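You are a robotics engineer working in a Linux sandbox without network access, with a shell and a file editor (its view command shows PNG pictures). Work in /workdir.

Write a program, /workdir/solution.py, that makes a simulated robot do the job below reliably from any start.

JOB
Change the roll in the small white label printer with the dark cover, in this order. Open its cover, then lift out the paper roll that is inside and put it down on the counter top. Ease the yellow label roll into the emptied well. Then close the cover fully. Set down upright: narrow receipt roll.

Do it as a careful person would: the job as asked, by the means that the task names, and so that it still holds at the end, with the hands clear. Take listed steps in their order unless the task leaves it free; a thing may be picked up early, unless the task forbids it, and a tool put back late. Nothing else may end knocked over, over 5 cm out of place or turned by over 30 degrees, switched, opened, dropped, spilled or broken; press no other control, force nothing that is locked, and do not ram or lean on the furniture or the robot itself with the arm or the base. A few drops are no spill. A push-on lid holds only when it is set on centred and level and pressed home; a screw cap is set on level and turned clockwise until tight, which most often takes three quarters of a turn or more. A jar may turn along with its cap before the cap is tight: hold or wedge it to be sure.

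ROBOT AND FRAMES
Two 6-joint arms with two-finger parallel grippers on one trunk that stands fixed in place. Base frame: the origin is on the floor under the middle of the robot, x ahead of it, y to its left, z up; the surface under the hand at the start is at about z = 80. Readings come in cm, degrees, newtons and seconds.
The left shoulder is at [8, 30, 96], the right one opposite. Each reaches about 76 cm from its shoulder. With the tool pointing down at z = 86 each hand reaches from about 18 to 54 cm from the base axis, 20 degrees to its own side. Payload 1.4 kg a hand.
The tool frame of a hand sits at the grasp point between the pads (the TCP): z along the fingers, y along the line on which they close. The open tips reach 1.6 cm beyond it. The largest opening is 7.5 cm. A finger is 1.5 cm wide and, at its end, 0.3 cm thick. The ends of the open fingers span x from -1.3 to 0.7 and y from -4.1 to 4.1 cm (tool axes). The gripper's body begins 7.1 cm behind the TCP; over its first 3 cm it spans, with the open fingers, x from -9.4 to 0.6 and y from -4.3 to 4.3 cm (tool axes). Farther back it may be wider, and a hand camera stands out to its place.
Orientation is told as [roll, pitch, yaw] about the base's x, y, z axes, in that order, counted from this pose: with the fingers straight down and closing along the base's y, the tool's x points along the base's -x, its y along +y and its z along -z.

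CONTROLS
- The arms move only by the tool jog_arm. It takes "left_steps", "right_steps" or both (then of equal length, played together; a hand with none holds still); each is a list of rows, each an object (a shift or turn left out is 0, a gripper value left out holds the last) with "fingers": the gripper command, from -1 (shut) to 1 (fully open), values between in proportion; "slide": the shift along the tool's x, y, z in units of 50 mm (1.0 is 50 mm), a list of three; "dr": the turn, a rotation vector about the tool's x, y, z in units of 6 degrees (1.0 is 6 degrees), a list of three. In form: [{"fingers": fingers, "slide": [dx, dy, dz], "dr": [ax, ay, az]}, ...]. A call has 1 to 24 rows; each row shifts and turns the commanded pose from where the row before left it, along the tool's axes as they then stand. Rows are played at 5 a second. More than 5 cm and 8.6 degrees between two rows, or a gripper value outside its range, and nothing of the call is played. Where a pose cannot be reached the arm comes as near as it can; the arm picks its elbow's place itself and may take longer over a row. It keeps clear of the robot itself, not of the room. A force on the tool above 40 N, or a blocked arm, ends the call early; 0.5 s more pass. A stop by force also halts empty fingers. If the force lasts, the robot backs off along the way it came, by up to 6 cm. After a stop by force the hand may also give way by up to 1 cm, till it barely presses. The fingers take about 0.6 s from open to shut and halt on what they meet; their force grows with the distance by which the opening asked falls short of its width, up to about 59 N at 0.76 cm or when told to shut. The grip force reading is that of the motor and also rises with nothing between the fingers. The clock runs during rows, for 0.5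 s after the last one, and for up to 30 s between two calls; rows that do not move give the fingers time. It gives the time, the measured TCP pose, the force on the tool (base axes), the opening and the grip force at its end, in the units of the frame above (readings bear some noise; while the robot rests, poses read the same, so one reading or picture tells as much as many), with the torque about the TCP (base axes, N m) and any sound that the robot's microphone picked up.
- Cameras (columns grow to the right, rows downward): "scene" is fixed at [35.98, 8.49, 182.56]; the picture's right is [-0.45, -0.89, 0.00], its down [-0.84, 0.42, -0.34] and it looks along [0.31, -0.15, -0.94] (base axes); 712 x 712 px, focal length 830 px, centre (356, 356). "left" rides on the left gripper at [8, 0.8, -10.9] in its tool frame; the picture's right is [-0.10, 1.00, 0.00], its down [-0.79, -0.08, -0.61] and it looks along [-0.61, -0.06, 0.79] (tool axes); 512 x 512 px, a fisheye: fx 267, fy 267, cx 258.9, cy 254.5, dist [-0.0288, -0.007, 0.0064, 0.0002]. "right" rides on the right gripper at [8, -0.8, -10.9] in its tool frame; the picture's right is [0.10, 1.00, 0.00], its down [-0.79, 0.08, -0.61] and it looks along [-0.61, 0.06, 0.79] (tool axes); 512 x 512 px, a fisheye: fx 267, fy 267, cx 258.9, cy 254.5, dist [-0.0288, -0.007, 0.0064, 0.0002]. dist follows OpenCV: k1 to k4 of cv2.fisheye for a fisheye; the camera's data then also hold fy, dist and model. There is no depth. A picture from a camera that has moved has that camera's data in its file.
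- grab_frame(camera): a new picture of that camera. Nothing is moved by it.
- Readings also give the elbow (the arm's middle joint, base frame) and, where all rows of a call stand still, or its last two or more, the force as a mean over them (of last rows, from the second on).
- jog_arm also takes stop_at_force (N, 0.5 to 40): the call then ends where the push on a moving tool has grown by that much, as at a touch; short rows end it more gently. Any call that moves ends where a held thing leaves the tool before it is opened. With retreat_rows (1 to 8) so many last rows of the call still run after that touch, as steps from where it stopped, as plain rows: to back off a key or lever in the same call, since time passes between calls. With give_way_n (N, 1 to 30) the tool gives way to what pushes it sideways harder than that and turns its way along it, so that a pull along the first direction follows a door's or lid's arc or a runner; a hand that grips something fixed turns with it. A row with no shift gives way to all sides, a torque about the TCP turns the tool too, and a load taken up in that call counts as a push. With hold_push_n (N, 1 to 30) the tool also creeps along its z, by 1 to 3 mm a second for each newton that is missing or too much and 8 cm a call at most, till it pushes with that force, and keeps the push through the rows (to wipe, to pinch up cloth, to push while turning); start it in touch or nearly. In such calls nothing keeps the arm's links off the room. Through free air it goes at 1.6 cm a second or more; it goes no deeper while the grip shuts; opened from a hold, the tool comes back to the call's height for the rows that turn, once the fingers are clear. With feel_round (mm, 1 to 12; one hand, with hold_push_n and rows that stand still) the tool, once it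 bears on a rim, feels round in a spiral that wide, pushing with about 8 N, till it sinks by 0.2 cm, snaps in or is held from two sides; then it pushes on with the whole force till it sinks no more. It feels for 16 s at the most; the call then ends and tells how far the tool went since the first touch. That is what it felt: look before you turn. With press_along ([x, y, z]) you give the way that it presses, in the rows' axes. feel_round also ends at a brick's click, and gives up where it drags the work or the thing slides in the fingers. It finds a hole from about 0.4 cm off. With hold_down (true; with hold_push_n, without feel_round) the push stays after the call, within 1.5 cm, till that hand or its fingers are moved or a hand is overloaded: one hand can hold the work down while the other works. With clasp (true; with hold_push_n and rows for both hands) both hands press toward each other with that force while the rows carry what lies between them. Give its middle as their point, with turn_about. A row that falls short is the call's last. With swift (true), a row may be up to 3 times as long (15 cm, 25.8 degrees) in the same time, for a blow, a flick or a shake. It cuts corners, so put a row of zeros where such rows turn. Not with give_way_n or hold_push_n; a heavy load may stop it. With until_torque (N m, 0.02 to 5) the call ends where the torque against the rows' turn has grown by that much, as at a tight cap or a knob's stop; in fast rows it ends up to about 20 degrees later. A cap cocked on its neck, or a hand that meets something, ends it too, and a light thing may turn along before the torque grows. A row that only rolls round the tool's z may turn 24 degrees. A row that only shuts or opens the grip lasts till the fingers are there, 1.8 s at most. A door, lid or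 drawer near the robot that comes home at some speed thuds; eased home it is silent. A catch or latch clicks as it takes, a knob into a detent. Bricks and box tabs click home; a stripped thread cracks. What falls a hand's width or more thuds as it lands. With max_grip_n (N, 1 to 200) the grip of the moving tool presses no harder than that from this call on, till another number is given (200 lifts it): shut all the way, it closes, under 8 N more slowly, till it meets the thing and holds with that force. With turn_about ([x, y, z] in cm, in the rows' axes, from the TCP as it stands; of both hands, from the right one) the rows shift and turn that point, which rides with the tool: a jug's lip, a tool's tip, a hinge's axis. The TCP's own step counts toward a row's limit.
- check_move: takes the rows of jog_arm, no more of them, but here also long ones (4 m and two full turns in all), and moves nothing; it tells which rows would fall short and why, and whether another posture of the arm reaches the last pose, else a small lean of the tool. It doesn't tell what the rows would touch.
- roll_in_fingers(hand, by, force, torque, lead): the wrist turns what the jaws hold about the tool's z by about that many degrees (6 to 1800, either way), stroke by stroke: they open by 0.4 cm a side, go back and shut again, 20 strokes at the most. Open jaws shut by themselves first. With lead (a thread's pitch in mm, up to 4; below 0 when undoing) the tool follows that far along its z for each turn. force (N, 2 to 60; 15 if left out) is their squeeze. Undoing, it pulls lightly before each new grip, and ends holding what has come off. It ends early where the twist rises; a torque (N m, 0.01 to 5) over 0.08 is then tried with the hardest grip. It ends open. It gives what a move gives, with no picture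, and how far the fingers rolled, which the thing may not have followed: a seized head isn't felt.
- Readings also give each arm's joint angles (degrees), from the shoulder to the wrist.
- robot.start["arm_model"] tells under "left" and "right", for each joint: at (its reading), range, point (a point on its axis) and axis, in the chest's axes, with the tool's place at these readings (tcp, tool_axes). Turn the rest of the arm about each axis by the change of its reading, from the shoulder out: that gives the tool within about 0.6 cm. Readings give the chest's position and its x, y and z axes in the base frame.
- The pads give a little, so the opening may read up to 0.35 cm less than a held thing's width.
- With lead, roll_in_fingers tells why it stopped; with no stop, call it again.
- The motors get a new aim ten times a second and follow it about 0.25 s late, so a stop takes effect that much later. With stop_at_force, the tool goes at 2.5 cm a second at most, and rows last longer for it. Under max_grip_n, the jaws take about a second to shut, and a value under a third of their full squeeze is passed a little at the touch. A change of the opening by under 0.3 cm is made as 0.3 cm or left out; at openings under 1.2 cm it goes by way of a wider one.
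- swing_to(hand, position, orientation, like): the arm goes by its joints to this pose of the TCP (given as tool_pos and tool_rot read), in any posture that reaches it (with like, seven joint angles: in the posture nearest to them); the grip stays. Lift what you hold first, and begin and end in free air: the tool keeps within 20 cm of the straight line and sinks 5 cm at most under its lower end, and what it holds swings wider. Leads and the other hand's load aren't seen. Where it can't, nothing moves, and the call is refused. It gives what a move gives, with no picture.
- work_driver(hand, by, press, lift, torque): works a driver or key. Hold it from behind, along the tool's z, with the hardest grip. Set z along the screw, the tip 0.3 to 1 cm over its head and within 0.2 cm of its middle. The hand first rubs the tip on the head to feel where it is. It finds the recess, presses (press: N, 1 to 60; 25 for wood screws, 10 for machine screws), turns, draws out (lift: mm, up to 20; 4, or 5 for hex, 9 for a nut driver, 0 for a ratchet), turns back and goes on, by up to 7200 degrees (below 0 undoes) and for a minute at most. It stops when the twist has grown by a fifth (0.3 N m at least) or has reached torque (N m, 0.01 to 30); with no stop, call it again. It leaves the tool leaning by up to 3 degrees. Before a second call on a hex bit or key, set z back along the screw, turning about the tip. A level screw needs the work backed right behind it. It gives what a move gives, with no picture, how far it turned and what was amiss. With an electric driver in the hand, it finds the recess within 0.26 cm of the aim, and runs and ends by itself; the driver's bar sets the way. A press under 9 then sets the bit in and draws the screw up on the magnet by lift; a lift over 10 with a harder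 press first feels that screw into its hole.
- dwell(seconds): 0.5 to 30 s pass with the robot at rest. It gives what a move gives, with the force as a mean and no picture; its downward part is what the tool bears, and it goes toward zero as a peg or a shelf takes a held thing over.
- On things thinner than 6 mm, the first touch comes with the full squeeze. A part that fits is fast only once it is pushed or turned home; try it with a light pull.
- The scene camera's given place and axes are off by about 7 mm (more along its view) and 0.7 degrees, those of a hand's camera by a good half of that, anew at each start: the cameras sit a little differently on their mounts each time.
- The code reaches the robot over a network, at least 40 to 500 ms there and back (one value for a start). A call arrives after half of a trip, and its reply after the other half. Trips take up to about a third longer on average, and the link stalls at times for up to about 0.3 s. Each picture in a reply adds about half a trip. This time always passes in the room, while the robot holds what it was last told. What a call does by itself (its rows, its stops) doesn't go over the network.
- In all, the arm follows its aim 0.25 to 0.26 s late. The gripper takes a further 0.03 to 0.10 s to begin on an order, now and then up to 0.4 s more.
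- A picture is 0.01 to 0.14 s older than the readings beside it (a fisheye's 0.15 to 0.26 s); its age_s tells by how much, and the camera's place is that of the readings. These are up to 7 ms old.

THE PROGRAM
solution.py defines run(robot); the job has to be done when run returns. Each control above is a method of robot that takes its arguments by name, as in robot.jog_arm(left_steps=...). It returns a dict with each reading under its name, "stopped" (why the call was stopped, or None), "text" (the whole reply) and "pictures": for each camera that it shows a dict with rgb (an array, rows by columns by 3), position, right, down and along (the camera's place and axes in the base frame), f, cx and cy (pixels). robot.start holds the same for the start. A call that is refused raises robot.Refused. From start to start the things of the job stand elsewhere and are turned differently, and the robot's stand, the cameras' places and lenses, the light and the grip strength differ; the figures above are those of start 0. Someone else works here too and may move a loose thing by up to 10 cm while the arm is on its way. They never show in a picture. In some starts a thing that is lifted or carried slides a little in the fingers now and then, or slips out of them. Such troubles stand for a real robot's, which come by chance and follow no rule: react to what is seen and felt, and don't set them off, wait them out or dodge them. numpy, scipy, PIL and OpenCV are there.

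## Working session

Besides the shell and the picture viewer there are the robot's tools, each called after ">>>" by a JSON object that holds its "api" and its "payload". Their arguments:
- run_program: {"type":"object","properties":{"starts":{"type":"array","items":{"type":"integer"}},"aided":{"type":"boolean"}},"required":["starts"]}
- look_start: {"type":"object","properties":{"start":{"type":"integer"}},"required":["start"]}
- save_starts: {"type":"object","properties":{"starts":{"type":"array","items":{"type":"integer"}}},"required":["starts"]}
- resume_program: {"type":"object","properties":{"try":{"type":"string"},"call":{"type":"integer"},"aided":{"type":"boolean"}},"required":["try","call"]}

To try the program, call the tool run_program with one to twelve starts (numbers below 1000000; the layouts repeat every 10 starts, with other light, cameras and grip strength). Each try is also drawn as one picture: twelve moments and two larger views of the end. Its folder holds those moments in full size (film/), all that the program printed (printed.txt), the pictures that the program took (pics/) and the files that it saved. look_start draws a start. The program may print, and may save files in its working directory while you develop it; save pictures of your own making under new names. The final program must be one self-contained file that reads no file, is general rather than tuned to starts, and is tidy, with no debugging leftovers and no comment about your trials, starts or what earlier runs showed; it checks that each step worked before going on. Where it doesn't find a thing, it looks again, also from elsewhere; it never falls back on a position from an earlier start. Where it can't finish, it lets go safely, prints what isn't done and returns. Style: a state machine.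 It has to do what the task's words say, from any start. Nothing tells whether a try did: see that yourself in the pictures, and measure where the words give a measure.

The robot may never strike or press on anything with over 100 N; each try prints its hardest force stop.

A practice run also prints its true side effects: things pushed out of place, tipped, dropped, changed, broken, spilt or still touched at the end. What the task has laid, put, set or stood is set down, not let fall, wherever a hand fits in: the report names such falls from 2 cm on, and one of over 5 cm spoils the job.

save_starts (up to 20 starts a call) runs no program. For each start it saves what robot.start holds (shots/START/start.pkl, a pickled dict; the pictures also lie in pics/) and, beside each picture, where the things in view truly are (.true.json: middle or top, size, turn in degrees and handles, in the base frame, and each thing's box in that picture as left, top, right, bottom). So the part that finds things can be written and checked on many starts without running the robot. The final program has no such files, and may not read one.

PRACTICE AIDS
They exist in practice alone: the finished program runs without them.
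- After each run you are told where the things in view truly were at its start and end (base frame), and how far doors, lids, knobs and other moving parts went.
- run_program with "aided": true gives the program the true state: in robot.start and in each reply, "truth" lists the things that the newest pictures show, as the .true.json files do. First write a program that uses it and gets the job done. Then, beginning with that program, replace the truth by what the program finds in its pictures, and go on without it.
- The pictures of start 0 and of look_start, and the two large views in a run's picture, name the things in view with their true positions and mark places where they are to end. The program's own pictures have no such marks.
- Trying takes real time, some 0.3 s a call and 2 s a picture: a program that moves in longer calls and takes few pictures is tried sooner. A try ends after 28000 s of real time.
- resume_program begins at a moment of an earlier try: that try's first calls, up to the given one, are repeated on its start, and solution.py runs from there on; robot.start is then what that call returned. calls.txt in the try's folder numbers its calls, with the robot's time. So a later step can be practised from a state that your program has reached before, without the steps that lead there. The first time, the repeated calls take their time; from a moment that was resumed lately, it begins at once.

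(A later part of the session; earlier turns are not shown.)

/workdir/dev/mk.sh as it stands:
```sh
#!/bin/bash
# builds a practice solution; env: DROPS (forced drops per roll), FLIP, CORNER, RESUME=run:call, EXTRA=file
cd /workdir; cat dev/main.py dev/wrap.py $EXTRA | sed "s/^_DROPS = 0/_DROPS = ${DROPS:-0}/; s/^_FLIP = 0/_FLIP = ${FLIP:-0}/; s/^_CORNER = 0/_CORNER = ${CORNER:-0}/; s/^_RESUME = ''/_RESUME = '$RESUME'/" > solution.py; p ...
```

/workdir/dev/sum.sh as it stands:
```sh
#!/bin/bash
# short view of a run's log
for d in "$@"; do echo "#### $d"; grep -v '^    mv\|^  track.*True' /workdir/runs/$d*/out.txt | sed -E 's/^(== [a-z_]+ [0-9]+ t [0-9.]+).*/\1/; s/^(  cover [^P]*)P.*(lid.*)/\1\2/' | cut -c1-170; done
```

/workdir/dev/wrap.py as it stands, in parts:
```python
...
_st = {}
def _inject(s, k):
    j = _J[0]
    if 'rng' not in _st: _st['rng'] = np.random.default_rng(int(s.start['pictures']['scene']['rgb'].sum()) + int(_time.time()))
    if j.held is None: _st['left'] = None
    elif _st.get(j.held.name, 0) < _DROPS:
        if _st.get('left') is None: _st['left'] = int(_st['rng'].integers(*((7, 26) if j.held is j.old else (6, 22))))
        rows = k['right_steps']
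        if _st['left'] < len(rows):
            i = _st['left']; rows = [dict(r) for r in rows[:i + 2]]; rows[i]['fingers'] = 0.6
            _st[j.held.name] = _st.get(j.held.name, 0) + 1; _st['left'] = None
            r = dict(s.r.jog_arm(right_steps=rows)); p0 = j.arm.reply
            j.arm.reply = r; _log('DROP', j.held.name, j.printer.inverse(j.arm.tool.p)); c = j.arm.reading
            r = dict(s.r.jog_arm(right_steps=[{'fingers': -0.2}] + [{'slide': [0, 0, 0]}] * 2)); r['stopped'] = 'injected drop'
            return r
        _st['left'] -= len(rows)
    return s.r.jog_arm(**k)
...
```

>>> {"api": "run_program", "payload": {"starts": [32,42,52,30,31,38], "aided": true}}

```text
start 32: the program ran to its end; ended at 281 s after 158 calls; force stops 0; side effects: none; picture: runs/030_start32/film.png
truly, at the start (base frame, cm): label printer lid middle [70.6, -10.6, 92.2], turned to -0.0 degrees (shut 0.0, open 79.0); narrow receipt roll middle [72.0, -10.6, 88.2], turned 90.0 degrees; sales counter top top [64.5, 30.0, 80.0], turned -90.0 degrees; yellow label roll middle [42.8, -16.3, 82.2], turned -121.0 degrees; bundle of void invoices middle [43.5, 42.0, 80.3], turned -90.0 degrees; fresh ribbon cassette middle [40.5, -54.0, 81.4], turned -90.0 degrees; label printer print key middle [65.8, -21.4, 91.7], slid to -0.0 (shut 0.0, open 0.4); label printer middle [72.0, -15.0, 85.5], turned -90.0 degrees; sales counter third upper drawer middle [47.9, -3.5, 61.9], slid to 0.0 (shut 0.0, open 28.5); label printer power switch middle [77.5, -22.9, 91.5], turned to -7.0 degrees (shut -7.0, open 7.0); receipt printer lid middle [76.1, 16.9, 90.2], turned to -0.0 degrees (shut 0.0, open 79.0); wad of banknotes middle [42.5, 68.0, 80.5],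 turned -90.0 degrees; receipt printer print key middle [72.3, 7.1, 89.7], slid to -0.0 (shut 0.0, open 0.4); uv note checker power switch middle [79.7, 33.0, 94.5], turned to -7.0 degrees (shut -7.0, open 7.0); dot matrix invoice printer lid middle [75.8, -47.8, 95.0], turned to -0.0 degrees (shut 0.0, open 79.0); banknote counter start key middle [69.3, 57.6, 95.7], slid to -0.0 (shut 0.0, open 0.4)
truly, at the end (base frame, cm): label printer lid middle [70.6, -10.5, 92.2], turned to -0.0 degrees (shut 0.0, open 79.0); narrow receipt roll middle [52.5, 1.7, 82.2], turned 124.0 degrees; sales counter top top [64.5, 30.0, 80.0], turned -90.0 degrees; yellow label roll middle [72.2, -10.5, 88.2], turned -149.0 degrees; bundle of void invoices middle [43.5, 42.0, 80.3], turned -90.0 degrees; receipt printer print key middle [72.3, 7.1, 89.7], slid to -0.0 (shut 0.0, open 0.4); label printer print key middle [65.8, -21.4, 91.8], slid to -0.0 (shut 0.0, open 0.4); label printer middle [72.0, -15.0, 85.5], turned -90.0 degrees; receipt printer lid middle [76.1, 16.9, 90.2], turned to -0.0 degrees (shut 0.0, open 79.0); receipt printer middle [77.5, 13.0, 84.5], turned -90.0 degrees; receipt printer power switch middle [82.0, 5.6, 89.5], turned to -7.0 degrees (shut -7.0, open 7.0); label printer power switch middle [77.5, -22.9, 91.5], turned to -7.0 degrees (shut -7.0, open 7.0); sales counter third upper drawer middle [47.9, -3.5, 61.9], slid to 0.0 (shut 0.0, open 28.5); wad of banknotes middle [42.5, 68.0, 80.5], turned -90.0 degrees; uv note checker power switch middle [79.7, 33.0, 94.5], turned to -7.0 degrees (shut -7.0, open 7.0); banknote counter start key middle [69.3, 57.6, 95.7], slid to -0.0 (shut 0.0, open 0.4)
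truly, parts that move: label printer lid turns from 0 (shut) to 79 (open) degrees: -0 at the start, -0 to 83.2 on the way, -0 at the end; label printer print key slides from 0 (shut) to 4 (open) mm: -0 at the start, -0 to -0 on the way, -0 at the end; sales counter third upper drawer slides from 0 (shut) to 285 (open) mm: 0 at the start, 0 to 0 on the way, 0 at the end; label printer power switch turns from -7 (shut) to 7 (open) degrees: -7 at the start, -7 to -7 on the way, -7 at the end; receipt printer lid turns from 0 (shut) to 79 (open) degrees: -0 at the start, -0 to -0 on the way, -0 at the end; receipt printer print key slides from 0 (shut) to 4 (open) mm: -0 at the start, -0 to -0 on the way, -0 at the end; uv note checker power switch turns from -7 (shut) to 7 (open) degrees: -7 at the start, -7 to -7 on the way, -7 at the end; dot matrix invoice printer lid turns from 0 (shut) to 79 (open) degrees: -0 at the start, -0 to -0 on the way, -0 at the end
take_roll: the move was cut short (stopped in row 6 (right hand): the held thing left the tool; the commanded pose is now the measured one)
recover: the yellow roll is not in the fingers
load_roll: the move was cut short (stopped in row 6 (right hand): the held thing left the tool; the commanded pose is now the measured one)
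recover: the yellow roll is not in the fingers
The roll is changed and the cover is shut.

start 42: the program ran to its end; ended at 223 s after 116 calls; force stops 0; side effects: none; picture: runs/030_start42/film.png
truly, at the start (base frame, cm): label printer lid middle [70.6, -10.6, 92.2], turned to -0.0 degrees (shut 0.0, open 79.0); narrow receipt roll middle [72.0, -10.6, 88.2], turned 90.0 degrees; sales counter top top [64.5, 30.0, 80.0], turned -90.0 degrees; yellow label roll middle [42.8, -16.3, 82.2], turned -121.0 degrees; bundle of void invoices middle [43.5, 42.0, 80.3], turned -90.0 degrees; fresh ribbon cassette middle [40.5, -54.0, 81.4], turned -90.0 degrees; label printer print key middle [65.8, -21.4, 91.7], slid to -0.0 (shut 0.0, open 0.4); label printer middle [72.0, -15.0, 85.5], turned -90.0 degrees; sales counter third upper drawer middle [47.9, -3.5, 61.9], slid to 0.0 (shut 0.0, open 28.5); label printer power switch middle [77.5, -22.9, 91.5], turned to -7.0 degrees (shut -7.0, open 7.0); receipt printer lid middle [76.1, 16.9, 90.2], turned to -0.0 degrees (shut 0.0, open 79.0); wad of banknotes middle [42.5, 68.0, 80.5], turned -90.0 degrees; receipt printer print key middle [72.3, 7.1, 89.7], slid to -0.0 (shut 0.0, open 0.4); uv note checker power switch middle [79.7, 33.0, 94.5], turned to -7.0 degrees (shut -7.0, open 7.0); dot matrix invoice printer lid middle [75.8, -47.8, 95.0], turned to -0.0 degrees (shut 0.0, open 79.0); banknote counter start key middle [69.3, 57.6, 95.7], slid to -0.0 (shut 0.0, open 0.4)
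truly, at the end (base frame, cm): label printer lid middle [70.6, -10.6, 92.2], turned to -0.0 degrees (shut 0.0, open 79.0); narrow receipt roll middle [55.3, -0.5, 82.2], turned 120.0 degrees; sales counter top top [64.5, 30.0, 80.0], turned -90.0 degrees; yellow label roll middle [71.8, -10.5, 88.2], turned -141.0 degrees; bundle of void invoices middle [43.5, 42.0, 80.3], turned -90.0 degrees; receipt printer print key middle [72.3, 7.1, 89.7], slid to -0.0 (shut 0.0, open 0.4); label printer print key middle [65.8, -21.4, 91.8], slid to -0.0 (shut 0.0, open 0.4); label printer middle [72.0, -15.0, 85.5], turned -90.0 degrees; receipt printer lid middle [76.1, 16.9, 90.2], turned to -0.0 degrees (shut 0.0, open 79.0); receipt printer power switch middle [82.0, 5.6, 89.5], turned to -7.0 degrees (shut -7.0, open 7.0); receipt printer middle [77.5, 13.0, 84.5], turned -90.0 degrees; label printer power switch middle [77.5, -22.9, 91.5], turned to -7.0 degrees (shut -7.0, open 7.0); sales counter third upper drawer middle [47.9, -3.5, 61.9], slid to 0.0 (shut 0.0, open 28.5); wad of banknotes middle [42.5, 68.0, 80.5], turned -90.0 degrees; uv note checker power switch middle [79.7, 33.0, 94.5], turned to -7.0 degrees (shut -7.0, open 7.0); banknote counter start key middle [69.3, 57.6, 95.7], slid to -0.0 (shut 0.0, open 0.4)
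truly, parts that move: label printer lid turns from 0 (shut) to 79 (open) degrees: -0 at the start, -0 to 83.8 on the way, -0 at the end; label printer print key slides from 0 (shut) to 4 (open) mm: -0 at the start, -0 to -0 on the way, -0 at the end; sales counter third upper drawer slides from 0 (shut) to 285 (open) mm: 0 at the start, 0 to 0 on the way, 0 at the end; label printer power switch turns from -7 (shut) to 7 (open) degrees: -7 at the start, -7 to -7 on the way, -7 at the end; receipt printer lid turns from 0 (shut) to 79 (open) degrees: -0 at the start, -0 to -0 on the way, -0 at the end; receipt printer print key slides from 0 (shut) to 4 (open) mm: -0 at the start, -0 to -0 on the way, -0 at the end; uv note checker power switch turns from -7 (shut) to 7 (open) degrees: -7 at the start, -7 to -7 on the way, -7 at the end; dot matrix invoice printer lid turns from 0 (shut) to 79 (open) degrees: -0 at the start, -0 to -0 on the way, -0 at the end
The roll is changed and the cover is shut.

start 52: the program ran to its end; ended at 227 s after 120 calls; force stops 0; side effects: none; picture: runs/030_start52/film.png
truly, at the start (base frame, cm): label printer lid middle [70.6, -10.6, 92.2], turned to -0.0 degrees (shut 0.0, open 79.0); narrow receipt roll middle [72.0, -10.6, 88.2], turned 90.0 degrees; sales counter top top [64.5, 30.0, 80.0], turned -90.0 degrees; yellow label roll middle [42.8, -16.3, 82.2], turned -121.0 degrees; bundle of void invoices middle [43.5, 42.0, 80.3], turned -90.0 degrees; fresh ribbon cassette middle [40.5, -54.0, 81.4], turned -90.0 degrees; label printer print key middle [65.8, -21.4, 91.7], slid to -0.0 (shut 0.0, open 0.4); label printer middle [72.0, -15.0, 85.5], turned -90.0 degrees; sales counter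 third upper drawer middle [47.9, -3.5, 61.9], slid to 0.0 (shut 0.0, open 28.5); label printer power switch middle [77.5, -22.9, 91.5], turned to -7.0 degrees (shut -7.0, open 7.0); receipt printer lid middle [76.1, 16.9, 90.2], turned to -0.0 degrees (shut 0.0, open 79.0); wad of banknotes middle [42.5, 68.0, 80.5], turned -90.0 degrees; receipt printer print key middle [72.3, 7.1, 89.7], slid to -0.0 (shut 0.0, open 0.4); uv note checker power switch middle [79.7, 33.0, 94.5], turned to -7.0 degrees (shut -7.0, open 7.0); dot matrix invoice printer lid middle [75.8, -47.8, 95.0], turned to -0.0 degrees (shut 0.0, open 79.0); banknote counter start key middle [69.3, 57.6, 95.7], slid to -0.0 (shut 0.0, open 0.4)
truly, at the end (base frame, cm): label printer lid middle [70.6, -10.6, 92.2], turned to -0.0 degrees (shut 0.0, open 79.0); narrow receipt roll middle [55.3, -0.3, 82.2], turned 121.0 degrees; sales counter top top [64.5, 30.0, 80.0], turned -90.0 degrees; yellow label roll middle [72.1, -10.5, 88.2], turned -142.0 degrees; bundle of void invoices middle [43.5, 42.0, 80.3], turned -90.0 degrees; receipt printer print key middle [72.3, 7.1, 89.7], slid to -0.0 (shut 0.0, open 0.4); label printer print key middle [65.8, -21.4, 91.8], slid to -0.0 (shut 0.0, open 0.4); label printer middle [72.0, -15.0, 85.5], turned -90.0 degrees; receipt printer lid middle [76.1, 16.9, 90.2], turned to -0.0 degrees (shut 0.0, open 79.0); receipt printer power switch middle [82.0, 5.6, 89.5], turned to -7.0 degrees (shut -7.0, open 7.0); receipt printer middle [77.5, 13.0, 84.5], turned -90.0 degrees; label printer power switch middle [77.5, -22.9, 91.5], turned to -7.0 degrees (shut -7.0, open 7.0); sales counter third upper drawer middle [47.9, -3.5, 61.9], slid to 0.0 (shut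 0.0, open 28.5); wad of banknotes middle [42.5, 68.0, 80.5], turned -90.0 degrees; uv note checker power switch middle [79.7, 33.0, 94.5], turned to -7.0 degrees (shut -7.0, open 7.0); banknote counter start key middle [69.3, 57.6, 95.7], slid to -0.0 (shut 0.0, open 0.4)
truly, parts that move: label printer lid turns from 0 (shut) to 79 (open) degrees: -0 at the start, -0 to 83.1 on the way, -0 at the end; label printer print key slides from 0 (shut) to 4 (open) mm: -0 at the start, -0 to -0 on the way, -0 at the end; sales counter third upper drawer slides from 0 (shut) to 285 (open) mm: 0 at the start, 0 to 0 on the way, 0 at the end; label printer power switch turns from -7 (shut) to 7 (open) degrees: -7 at the start, -7 to -7 on the way, -7 at the end; receipt printer lid turns from 0 (shut) to 79 (open) degrees: -0 at the start, -0 to -0 on the way, -0 at the end; receipt printer print key slides from 0 (shut) to 4 (open) mm: -0 at the start, -0 to -0 on the way, -0 at the end; uv note checker power switch turns from -7 (shut) to 7 (open) degrees: -7 at the start, -7 to -7 on the way, -7 at the end; dot matrix invoice printer lid turns from 0 (shut) to 79 (open) degrees: -0 at the start, -0 to -0 on the way, -0 at the end
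The roll is changed and the cover is shut.

start 30: the program ran to its end; ended at 209 s after 109 calls; force stops 0; side effects: none; picture: runs/030_start30/film.png
truly, at the start (base frame, cm): label printer lid middle [65.6, -15.6, 92.2], turned to -0.0 degrees (shut 0.0, open 79.0); narrow receipt roll middle [67.0, -15.6, 88.2], turned 90.0 degrees; sales counter top top [59.5, 25.0, 80.0], turned -90.0 degrees; yellow label roll middle [38.4, -23.1, 82.2], turned -30.0 degrees; label printer well top [67.0, -15.6, 86.0], turned -90.0 degrees; bundle of void invoices middle [38.5, 37.0, 80.3], turned -90.0 degrees; label printer print key middle [60.8, -26.4, 91.7], slid to -0.0 (shut 0.0, open 0.4); label printer middle [67.0, -20.0, 85.5], turned -90.0 degrees; fresh ribbon cassette middle [35.5, -59.0, 81.4], turned -90.0 degrees; label printer power switch middle [72.5, -27.9, 91.5], turned to -7.0 degrees (shut -7.0, open 7.0); wad of banknotes middle [37.5, 63.0, 80.5], turned -90.0 degrees; banknote counter start key middle [64.3, 52.6, 95.7], slid to -0.0 (shut 0.0, open 0.4); sales counter third upper drawer middle [42.9, -8.5, 61.9], slid to 0.0 (shut 0.0, open 28.5); uv note checker power switch middle [74.7, 28.0, 94.5], turned to -7.0 degrees (shut -7.0, open 7.0); uv note checker middle [71.8, 35.0, 87.0], turned -90.0 degrees; receipt printer lid middle [71.1, 11.9, 90.2], turned to -0.0 degrees (shut 0.0, open 79.0)
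truly, at the end (base frame, cm): label printer lid middle [65.6, -15.6, 92.2], turned to -0.0 degrees (shut 0.0, open 79.0); narrow receipt roll middle [47.4, -5.6, 82.2], turned 120.0 degrees; sales counter top top [59.5, 25.0, 80.0], turned -90.0 degrees; label printer well top [67.0, -15.6, 86.0], turned -90.0 degrees; bundle of void invoices middle [38.5, 37.0, 80.3], turned -90.0 degrees; receipt printer print key middle [67.3, 2.1, 89.7], slid to -0.0 (shut 0.0, open 0.4); label printer print key middle [60.8, -26.4, 91.8], slid to -0.0 (shut 0.0, open 0.4); label printer middle [67.0, -20.0, 85.5], turned -90.0 degrees; receipt printer lid middle [71.1, 11.9, 90.2], turned to -0.0 degrees (shut 0.0, open 79.0); receipt printer power switch middle [77.0, 0.6, 89.5], turned to -7.0 degrees (shut -7.0, open 7.0); receipt printer middle [72.5, 8.0, 84.5], turned -90.0 degrees; wad of banknotes middle [37.5, 63.0, 80.5], turned -90.0 degrees; banknote counter start key middle [64.3, 52.6, 95.7], slid to -0.0 (shut 0.0, open 0.4); label printer power switch middle [72.5, -27.9, 91.5], turned to -7.0 degrees (shut -7.0, open 7.0); uv note checker power switch middle [74.7, 28.0, 94.5], turned to -7.0 degrees (shut -7.0, open 7.0); uv note checker middle [71.8, 35.0, 87.0], turned -90.0 degrees
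truly, parts that move: label printer lid turns from 0 (shut) to 79 (open) degrees: -0 at the start, -0 to 83.5 on the way, -0 at the end; label printer print key slides from 0 (shut) to 4 (open) mm: -0 at the start, -0 to -0 on the way, -0 at the end; label printer power switch turns from -7 (shut) to 7 (open) degrees: -7 at the start, -7 to -7 on the way, -7 at the end; banknote counter start key slides from 0 (shut) to 4 (open) mm: -0 at the start, -0 to -0 on the way, -0 at the end; sales counter third upper drawer slides from 0 (shut) to 285 (open) mm: 0 at the start, 0 to 0 on the way, 0 at the end; uv note checker power switch turns from -7 (shut) to 7 (open) degrees: -7 at the start, -7 to -7 on the way, -7 at the end; receipt printer lid turns from 0 (shut) to 79 (open) degrees: -0 at the start, -0 to -0 on the way, -0 at the end; dot matrix invoice printer lid turns from 0 (shut) to 79 (open) degrees: -0 at the start, -0 to -0 on the way, -0 at the end
The roll is changed and the cover is shut.

start 31: the program ran to its end; ended at 205 s after 103 calls; force stops 0; side effects: none; picture: runs/030_start31/film.png
truly, at the start (base frame, cm): label printer lid middle [60.6, -20.6, 92.2], turned to -0.0 degrees (shut 0.0, open 79.0); narrow receipt roll middle [62.0, -20.6, 88.2], turned 90.0 degrees; sales counter top top [54.5, 20.0, 80.0], turned -90.0 degrees; yellow label roll middle [44.7, -31.5, 82.2], turned 144.0 degrees; label printer well top [62.0, -20.6, 86.0], turned -90.0 degrees; bundle of void invoices middle [33.5, 32.0, 80.3], turned -90.0 degrees; label printer print key middle [55.8, -31.4, 91.7], slid to -0.0 (shut 0.0, open 0.4); label printer middle [62.0, -25.0, 85.5], turned -90.0 degrees; banknote counter start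 key middle [59.3, 47.6, 95.7], slid to -0.0 (shut 0.0, open 0.4); label printer power switch middle [67.5, -32.9, 91.5], turned to -7.0 degrees (shut -7.0, open 7.0); wad of banknotes middle [32.5, 58.0, 80.5], turned -90.0 degrees; uv note checker middle [66.8, 30.0, 87.0], turned -90.0 degrees; uv note checker power switch middle [69.7, 23.0, 94.5], turned to -7.0 degrees (shut -7.0, open 7.0); receipt printer lid middle [66.1, 6.9, 90.2], turned to -0.0 degrees (shut 0.0, open 79.0); receipt printer print key middle [62.3, -2.9, 89.7], slid to -0.0 (shut 0.0, open 0.4); fresh ribbon cassette middle [30.5, -64.0, 81.4], turned -90.0 degrees
truly, at the end (base frame, cm): label printer lid middle [60.6, -20.6, 92.2], turned to -0.0 degrees (shut 0.0, open 79.0); narrow receipt roll middle [42.4, -12.3, 82.2], turned 114.0 degrees; sales counter top top [54.5, 20.0, 80.0], turned -90.0 degrees; yellow label roll middle [62.4, -20.6, 88.2], turned 153.0 degrees; label printer well top [62.0, -20.6, 86.0], turned -90.0 degrees; bundle of void invoices middle [33.5, 32.0, 80.3], turned -90.0 degrees; label printer print key middle [55.8, -31.4, 91.8], slid to -0.0 (shut 0.0, open 0.4); receipt printer print key middle [62.3, -2.9, 89.7], slid to -0.0 (shut 0.0, open 0.4); banknote counter start key middle [59.3, 47.6, 95.7], slid to -0.0 (shut 0.0, open 0.4); label printer middle [62.0, -25.0, 85.5], turned -90.0 degrees; wad of banknotes middle [32.5, 58.0, 80.5], turned -90.0 degrees; uv note checker middle [66.8, 30.0, 87.0], turned -90.0 degrees; uv note checker power switch middle [69.7, 23.0, 94.5], turned to -7.0 degrees (shut -7.0, open 7.0); label printer power switch middle [67.5, -32.9, 91.5], turned to -7.0 degrees (shut -7.0, open 7.0); receipt printer power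 switch middle [72.0, -4.4, 89.5], turned to -7.0 degrees (shut -7.0, open 7.0); receipt printer lid middle [66.1, 6.9, 90.2], turned to -0.0 degrees (shut 0.0, open 79.0)
truly, parts that move: label printer lid turns from 0 (shut) to 79 (open) degrees: -0 at the start, -0 to 82.7 on the way, -0 at the end; label printer print key slides from 0 (shut) to 4 (open) mm: -0 at the start, -0 to -0 on the way, -0 at the end; banknote counter start key slides from 0 (shut) to 4 (open) mm: -0 at the start, -0 to -0 on the way, -0 at the end; label printer power switch turns from -7 (shut) to 7 (open) degrees: -7 at the start, -7 to -7 on the way, -7 at the end; uv note checker power switch turns from -7 (shut) to 7 (open) degrees: -7 at the start, -7 to -7 on the way, -7 at the end; receipt printer lid turns from 0 (shut) to 79 (open) degrees: -0 at the start, -0 to -0 on the way, -0 at the end; receipt printer print key slides from 0 (shut) to 4 (open) mm: -0 at the start, -0 to -0 on the way, -0 at the end; receipt printer power switch turns from -7 (shut) to 7 (open) degrees: -7 at the start, -7 to -7 on the way, -7 at the end
The roll is changed and the cover is shut.

start 38: the program ran to its end; ended at 193 s after 107 calls; force stops 0; side effects: none; picture: runs/030_start38/film.png
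truly, at the start (base frame, cm): label printer lid middle [60.6, -20.6, 92.2], turned to -0.0 degrees (shut 0.0, open 79.0); narrow receipt roll middle [62.0, -20.6, 88.2], turned 90.0 degrees; sales counter top top [54.5, 20.0, 80.0], turned -90.0 degrees; yellow label roll middle [47.6, -30.2, 82.2], turned 14.0 degrees; label printer well top [62.0, -20.6, 86.0], turned -90.0 degrees; bundle of void invoices middle [33.5, 32.0, 80.3], turned -90.0 degrees; label printer print key middle [55.8, -31.4, 91.7], slid to -0.0 (shut 0.0, open 0.4); label printer middle [62.0, -25.0, 85.5], turned -90.0 degrees; banknote counter start key middle [59.3, 47.6, 95.7], slid to -0.0 (shut 0.0, open 0.4); label printer power switch middle [67.5, -32.9, 91.5], turned to -7.0 degrees (shut -7.0, open 7.0); wad of banknotes middle [32.5, 58.0, 80.5], turned -90.0 degrees; uv note checker middle [66.8, 30.0, 87.0], turned -90.0 degrees; uv note checker power switch middle [69.7, 23.0, 94.5], turned to -7.0 degrees (shut -7.0, open 7.0); receipt printer lid middle [66.1, 6.9, 90.2], turned to -0.0 degrees (shut 0.0, open 79.0); receipt printer print key middle [62.3, -2.9, 89.7], slid to -0.0 (shut 0.0, open 0.4); fresh ribbon cassette middle [30.5, -64.0, 81.4], turned -90.0 degrees
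truly, at the end (base frame, cm): label printer lid middle [60.6, -20.6, 92.2], turned to -0.0 degrees (shut 0.0, open 79.0); narrow receipt roll middle [42.4, -10.2, 82.2], turned 118.0 degrees; sales counter top top [54.5, 20.0, 80.0], turned -90.0 degrees; yellow label roll middle [62.4, -20.5, 88.2], turned 20.0 degrees; label printer well top [62.0, -20.6, 86.0], turned -90.0 degrees; bundle of void invoices middle [33.5, 32.0, 80.3], turned -90.0 degrees; receipt printer print key middle [62.3, -2.9, 89.7], slid to -0.0 (shut 0.0, open 0.4); label printer print key middle [55.8, -31.4, 91.8], slid to -0.0 (shut 0.0, open 0.4); banknote counter start key middle [59.3, 47.6, 95.7], slid to -0.0 (shut 0.0, open 0.4); label printer middle [62.0, -25.0, 85.5], turned -90.0 degrees; wad of banknotes middle [32.5, 58.0, 80.5], turned -90.0 degrees; uv note checker middle [66.8, 30.0, 87.0], turned -90.0 degrees; uv note checker power switch middle [69.7, 23.0, 94.5], turned to -7.0 degrees (shut -7.0, open 7.0); receipt printer lid middle [66.1, 6.9, 90.2], turned to -0.0 degrees (shut 0.0, open 79.0); receipt printer power switch middle [72.0, -4.4, 89.5], turned to -7.0 degrees (shut -7.0, open 7.0); receipt printer middle [67.5, 3.0, 84.5], turned -90.0 degrees
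truly, parts that move: label printer lid turns from 0 (shut) to 79 (open) degrees: -0 at the start, -0 to 82.7 on the way, -0 at the end; label printer print key slides from 0 (shut) to 4 (open) mm: -0 at the start, -0 to -0 on the way, -0 at the end; banknote counter start key slides from 0 (shut) to 4 (open) mm: -0 at the start, -0 to -0 on the way, -0 at the end; label printer power switch turns from -7 (shut) to 7 (open) degrees: -7 at the start, -7 to -7 on the way, -7 at the end; uv note checker power switch turns from -7 (shut) to 7 (open) degrees: -7 at the start, -7 to -7 on the way, -7 at the end; receipt printer lid turns from 0 (shut) to 79 (open) degrees: -0 at the start, -0 to -0 on the way, -0 at the end; receipt printer print key slides from 0 (shut) to 4 (open) mm: -0 at the start, -0 to -0 on the way, -0 at the end; receipt printer power switch turns from -7 (shut) to 7 (open) degrees: -7 at the start, -7 to -7 on the way, -7 at the end
The roll is changed and the cover is shut.
```

```bash
cd /workdir && for r in runs/030_*; do echo -n "$(basename $r): strokes "; sed -n '/== latch_cover/,/heard: click/p' $r/out.txt | grep "mv" | awk '{ for(i=1;i<=NF;i++) if($i=="tcp") printf "%s,%s ", $(i+1), $(i+3)} END {print ""}'; grep -h "heard" $r/out.txt; tail -1 $r/out.txt; done; dev/sum.sh 030_start32 | sed -n '/== stand_roll/,$p'
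```

```text
030_start30: strokes [-6.5,9.2] [-6.2,6.0] [-6.6,6.2] [-6.7,5.9] [-6.7,5.8] [-6.7,6.4] [-6.6,5.9] [-6.6,5.8] [-6.6,6.9] [-6.7,5.9] [-6.7,5.9] [-6.7,6.7] [-6.7,5.9] 
   ! 103 ['heard: click']
END P[67.0,-20.0,85.5]/0.0 W[47.4,-5.6,82.2]/0 Y[67.4,-15.5,88.2]/0 lid -0.0 cpu 5 calls 109
030_start31: strokes [-6.4,9.1] [-6.2,6.6] [-6.3,5.8] [-6.3,5.8] [-6.5,6.2] [-6.5,5.8] [-6.5,5.8] [-6.3,6.5] [-6.5,5.9] 
   ! 97 ['heard: click']
END P[62.0,-25.0,85.5]/0.0 W[42.4,-12.3,82.2]/0 Y[62.4,-20.6,88.2]/0 lid -0.0 cpu 5 calls 103
030_start32: strokes [-6.8,9.3] [-6.4,5.9] [-7.1,6.1] [-6.6,5.7] [-6.8,5.6] [-7.0,7.0] [-6.7,6.4] [-6.4,5.7] [-6.3,5.6] [-6.7,5.8] [-6.8,6.7] [-6.4,5.7] [-6.6,5.6] [-6.8,6.5] [-6.3,5.7] [-6.5,5.6] [-6.8,6.8] [-6.3,5.7] [-6.6,5.6] [-6.7,6.8] [-6.4,5.7] [-6.6,5.6] [-6.7,7.0] [-6.5,6.2] [-6.3,5.7] 
   ! 85 ['heard: thud', 'stopped in row 6 (right hand): the held thing left the tool; the commanded pose is now the measured one']
   ! 152 ['heard: click']
END P[72.0,-15.0,85.5]/0.0 W[52.5,1.7,82.2]/0 Y[72.2,-10.5,88.2]/0 lid -0.0 cpu 11 calls 158
030_start38: strokes [-6.4,9.1] [-6.1,6.1] [-6.5,6.6] [-6.6,5.9] [-6.6,5.9] [-6.6,6.7] [-6.6,5.8] [-6.6,5.9] [-6.5,6.8] [-6.5,5.9] [-6.6,5.7] 
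   ! 99 ['heard: click']
END P[62.0,-25.0,85.5]/0.0 W[42.4,-10.2,82.2]/0 Y[62.4,-20.5,88.2]/0 lid -0.0 cpu 5 calls 107
030_start42: strokes [-6.6,9.2] [-6.5,5.9] [-7.0,6.2] [-6.5,5.7] [-6.2,5.7] [-6.9,6.5] [-6.4,5.7] [-6.2,5.6] [-6.9,6.6] [-6.2,5.7] [-6.5,5.7] [-6.9,6.6] [-6.6,5.7] [-6.6,5.7] [-6.9,6.4] [-6.4,5.7] 
   ! 110 ['heard: click']
END P[72.0,-15.0,85.5]/0.0 W[55.3,-0.5,82.2]/0 Y[71.8,-10.5,88.2]/0 lid -0.0 cpu 7 calls 116
030_start52: strokes [-6.8,8.5] [-6.6,5.9] [-6.6,6.2] [-6.4,5.7] [-6.6,5.6] [-6.8,6.9] [-6.5,6.1] [-6.2,5.6] [-6.0,5.6] [-6.7,6.6] [-6.1,5.7] [-6.4,5.6] [-6.7,6.2] [-6.2,5.6] [-6.2,5.6] [-6.8,6.0] [-6.2,5.6] [-6.3,5.6] [-6.7,5.8] [-6.7,6.7] [-6.3,5.7] 
   ! 114 ['heard: click']
END P[72.0,-15.0,85.5]/0.0 W[55.3,-0.3,82.2]/0 Y[72.1,-10.5,88.2]/0 lid -0.0 cpu 6 calls 120
== stand_roll 42 t 71.7
  spot 44 yellow roll scene False 0.38/16 true [-29.2 -5.8 -8.8] tilt 0
  choose [-19.8 12.1 -7.5] tilt 54 yaw 34
  seat 47 [1.1 -0.0 0.5] 56 -> None 0.37/17 None true [-19.7 11.5 -5.3] tilt 3
  choose [-19.8 12.1 -7.5] tilt 54 yaw 34
  spot 54 old roll hand True 0.78/47 [-19.4 12.3 -8.9] up true [-19.5 12.2 -8.8] tilt 0
== take_roll 54 t 87.7
  spot 56 yellow roll hand True 0.78/47 [-28.9 -5.7 -9.1] up true [-29.2 -5.8 -8.8] tilt 0
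  choose [-28.8 -5.6 -7.6] tilt 54 yaw 20
  spot 60 yellow roll hand True 0.85/51 [-29.0 -5.7 -9.0] up true [-29.2 -5.8 -8.8] tilt 0
  spot 62 yellow roll hand True 0.93/56 [-28.9 -5.7 -9.0] up true [-29.2 -5.8 -8.8] tilt 0
   ! 65 ['stopped in row 6 (right hand): the held thing left the tool; the commanded pose is now the measured one']
PRINT take_roll: the move was cut short (stopped in row 6 (right hand): the held thing left the tool; the commanded pose is now the measured one)
== recover 65 t 105.8
PRINT recover: the yellow roll is not in the fingers
== recover 65 t 105.8
== survey 67 t 110.2
  cover 83.1 0.66/46 lid 83.2
== take_roll 72 t 116.8
  spot 74 yellow roll hand True 0.80/48 [-29.4 -5.7 -9.0] up true [-29.6 -5.8 -8.8] tilt 0
  choose [-29.2 -5.6 -7.5] tilt 54 yaw 20
  spot 78 yellow roll hand True 0.83/50 [-29.4 -5.8 -8.9] up true [-29.6 -5.8 -8.8] tilt 0
  spot 80 yellow roll hand True 0.95/57 [-29.3 -5.8 -9.0] up true [-29.6 -5.8 -8.8] tilt 0
== load_roll 83 t 134.8
  seat 84 [1.4 0.0 0.7] 54 -> [1.4 -0.0 0.5] 50 0.79/33 [-29.8 -6.0 -6.3] true [-30.0 -5.9 -6.2] tilt 1
   ! 85 ['heard: thud', 'stopped in row 6 (right hand): the held thing left the tool; the commanded pose is now the measured one']
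PRINT load_roll: the move was cut short (stopped in row 6 (right hand): the held thing left the tool; the commanded pose is now the measured one)
== recover 85 t 137.3
PRINT recover: the yellow roll is not in the fingers
== recover 85 t 137.3
== survey 87 t 140.7
  cover 83.1 0.57/40 lid 83.2
== take_roll 92 t 147.1
  spot 94 yellow roll hand True 0.73/44 [-30.8 -6.5 -8.9] up true [-30.9 -6.6 -8.8] tilt 0
  choose [-30.6 -6.4 -7.4] tilt 54 yaw 20
  spot 98 yellow roll hand True 0.85/51 [-30.7 -6.5 -8.9] up true [-30.9 -6.6 -8.8] tilt 0
  spot 100 yellow roll hand True 0.95/57 [-30.7 -6.5 -9.0] up true [-30.9 -6.6 -8.8] tilt 0
== load_roll 103 t 164.7
  seat 104 [1.3 -0.0 0.8] 53 -> [1.3 -0.0 0.7] 50 0.79/33 [-31.0 -6.8 -6.3] true [-31.3 -6.6 -6.1] tilt 1
  seat 106 [1.3 -0.0 0.7] 50 -> [1.4 -0.0 0.6] 52 0.86/36 [-4.6 0.0 5.7] true [-4.8 0.5 5.9] tilt 3
  seat 108 [1.4 -0.0 0.6] 52 -> [1.4 -0.0 0.6] 51 0.86/36 [0.0 0.1 3.7] true [0.1 0.2 3.4] tilt 8
  spot 116 yellow roll hand True 0.97/37 [0.3 0.1 -2.7] up true [0.2 0.1 -2.8] tilt 0
  cover 83.0 0.59/41 lid 83.2
== draw_cover 118 t 189.6
  cover 2.8 0.57/32 lid 2.5
== latch_cover 125 t 212.1
   ! 152 ['heard: click']
  cover 0.3 0.46/26 lid -0.0
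== check 155 t 274.7
  spot 157 old roll hand True 0.82/49 [-19.4 12.4 -8.8] up true [-19.5 12.2 -8.8] tilt 0
PRINT The roll is changed and the cover is shut.
END P[72.0,-15.0,85.5]/0.0 W[52.5,1.7,82.2]/0 Y[72.2,-10.5,88.2]/0 lid -0.0 cpu 11 calls 158
```

```bash
cd /workdir && python3 - <<'E'
s=open('dev/wrap.py').read()
s=s.replace("""        if _st['left'] < len(rows):
""","""        moving = sum(np.abs(r.get('slide', 0)).max() > 0 for r in rows)
        if _st['left'] < moving:
""").replace("_st['left'] -= len(rows)","_st['left'] -= moving").replace("((7, 26) if j.held is j.old else (6, 22))","((7, 22) if j.held is j.old else (5, 22))")
open('dev/wrap.py','w').write(s)
E
DROPS=1 dev/mk.sh
```

```text
(no output)
```

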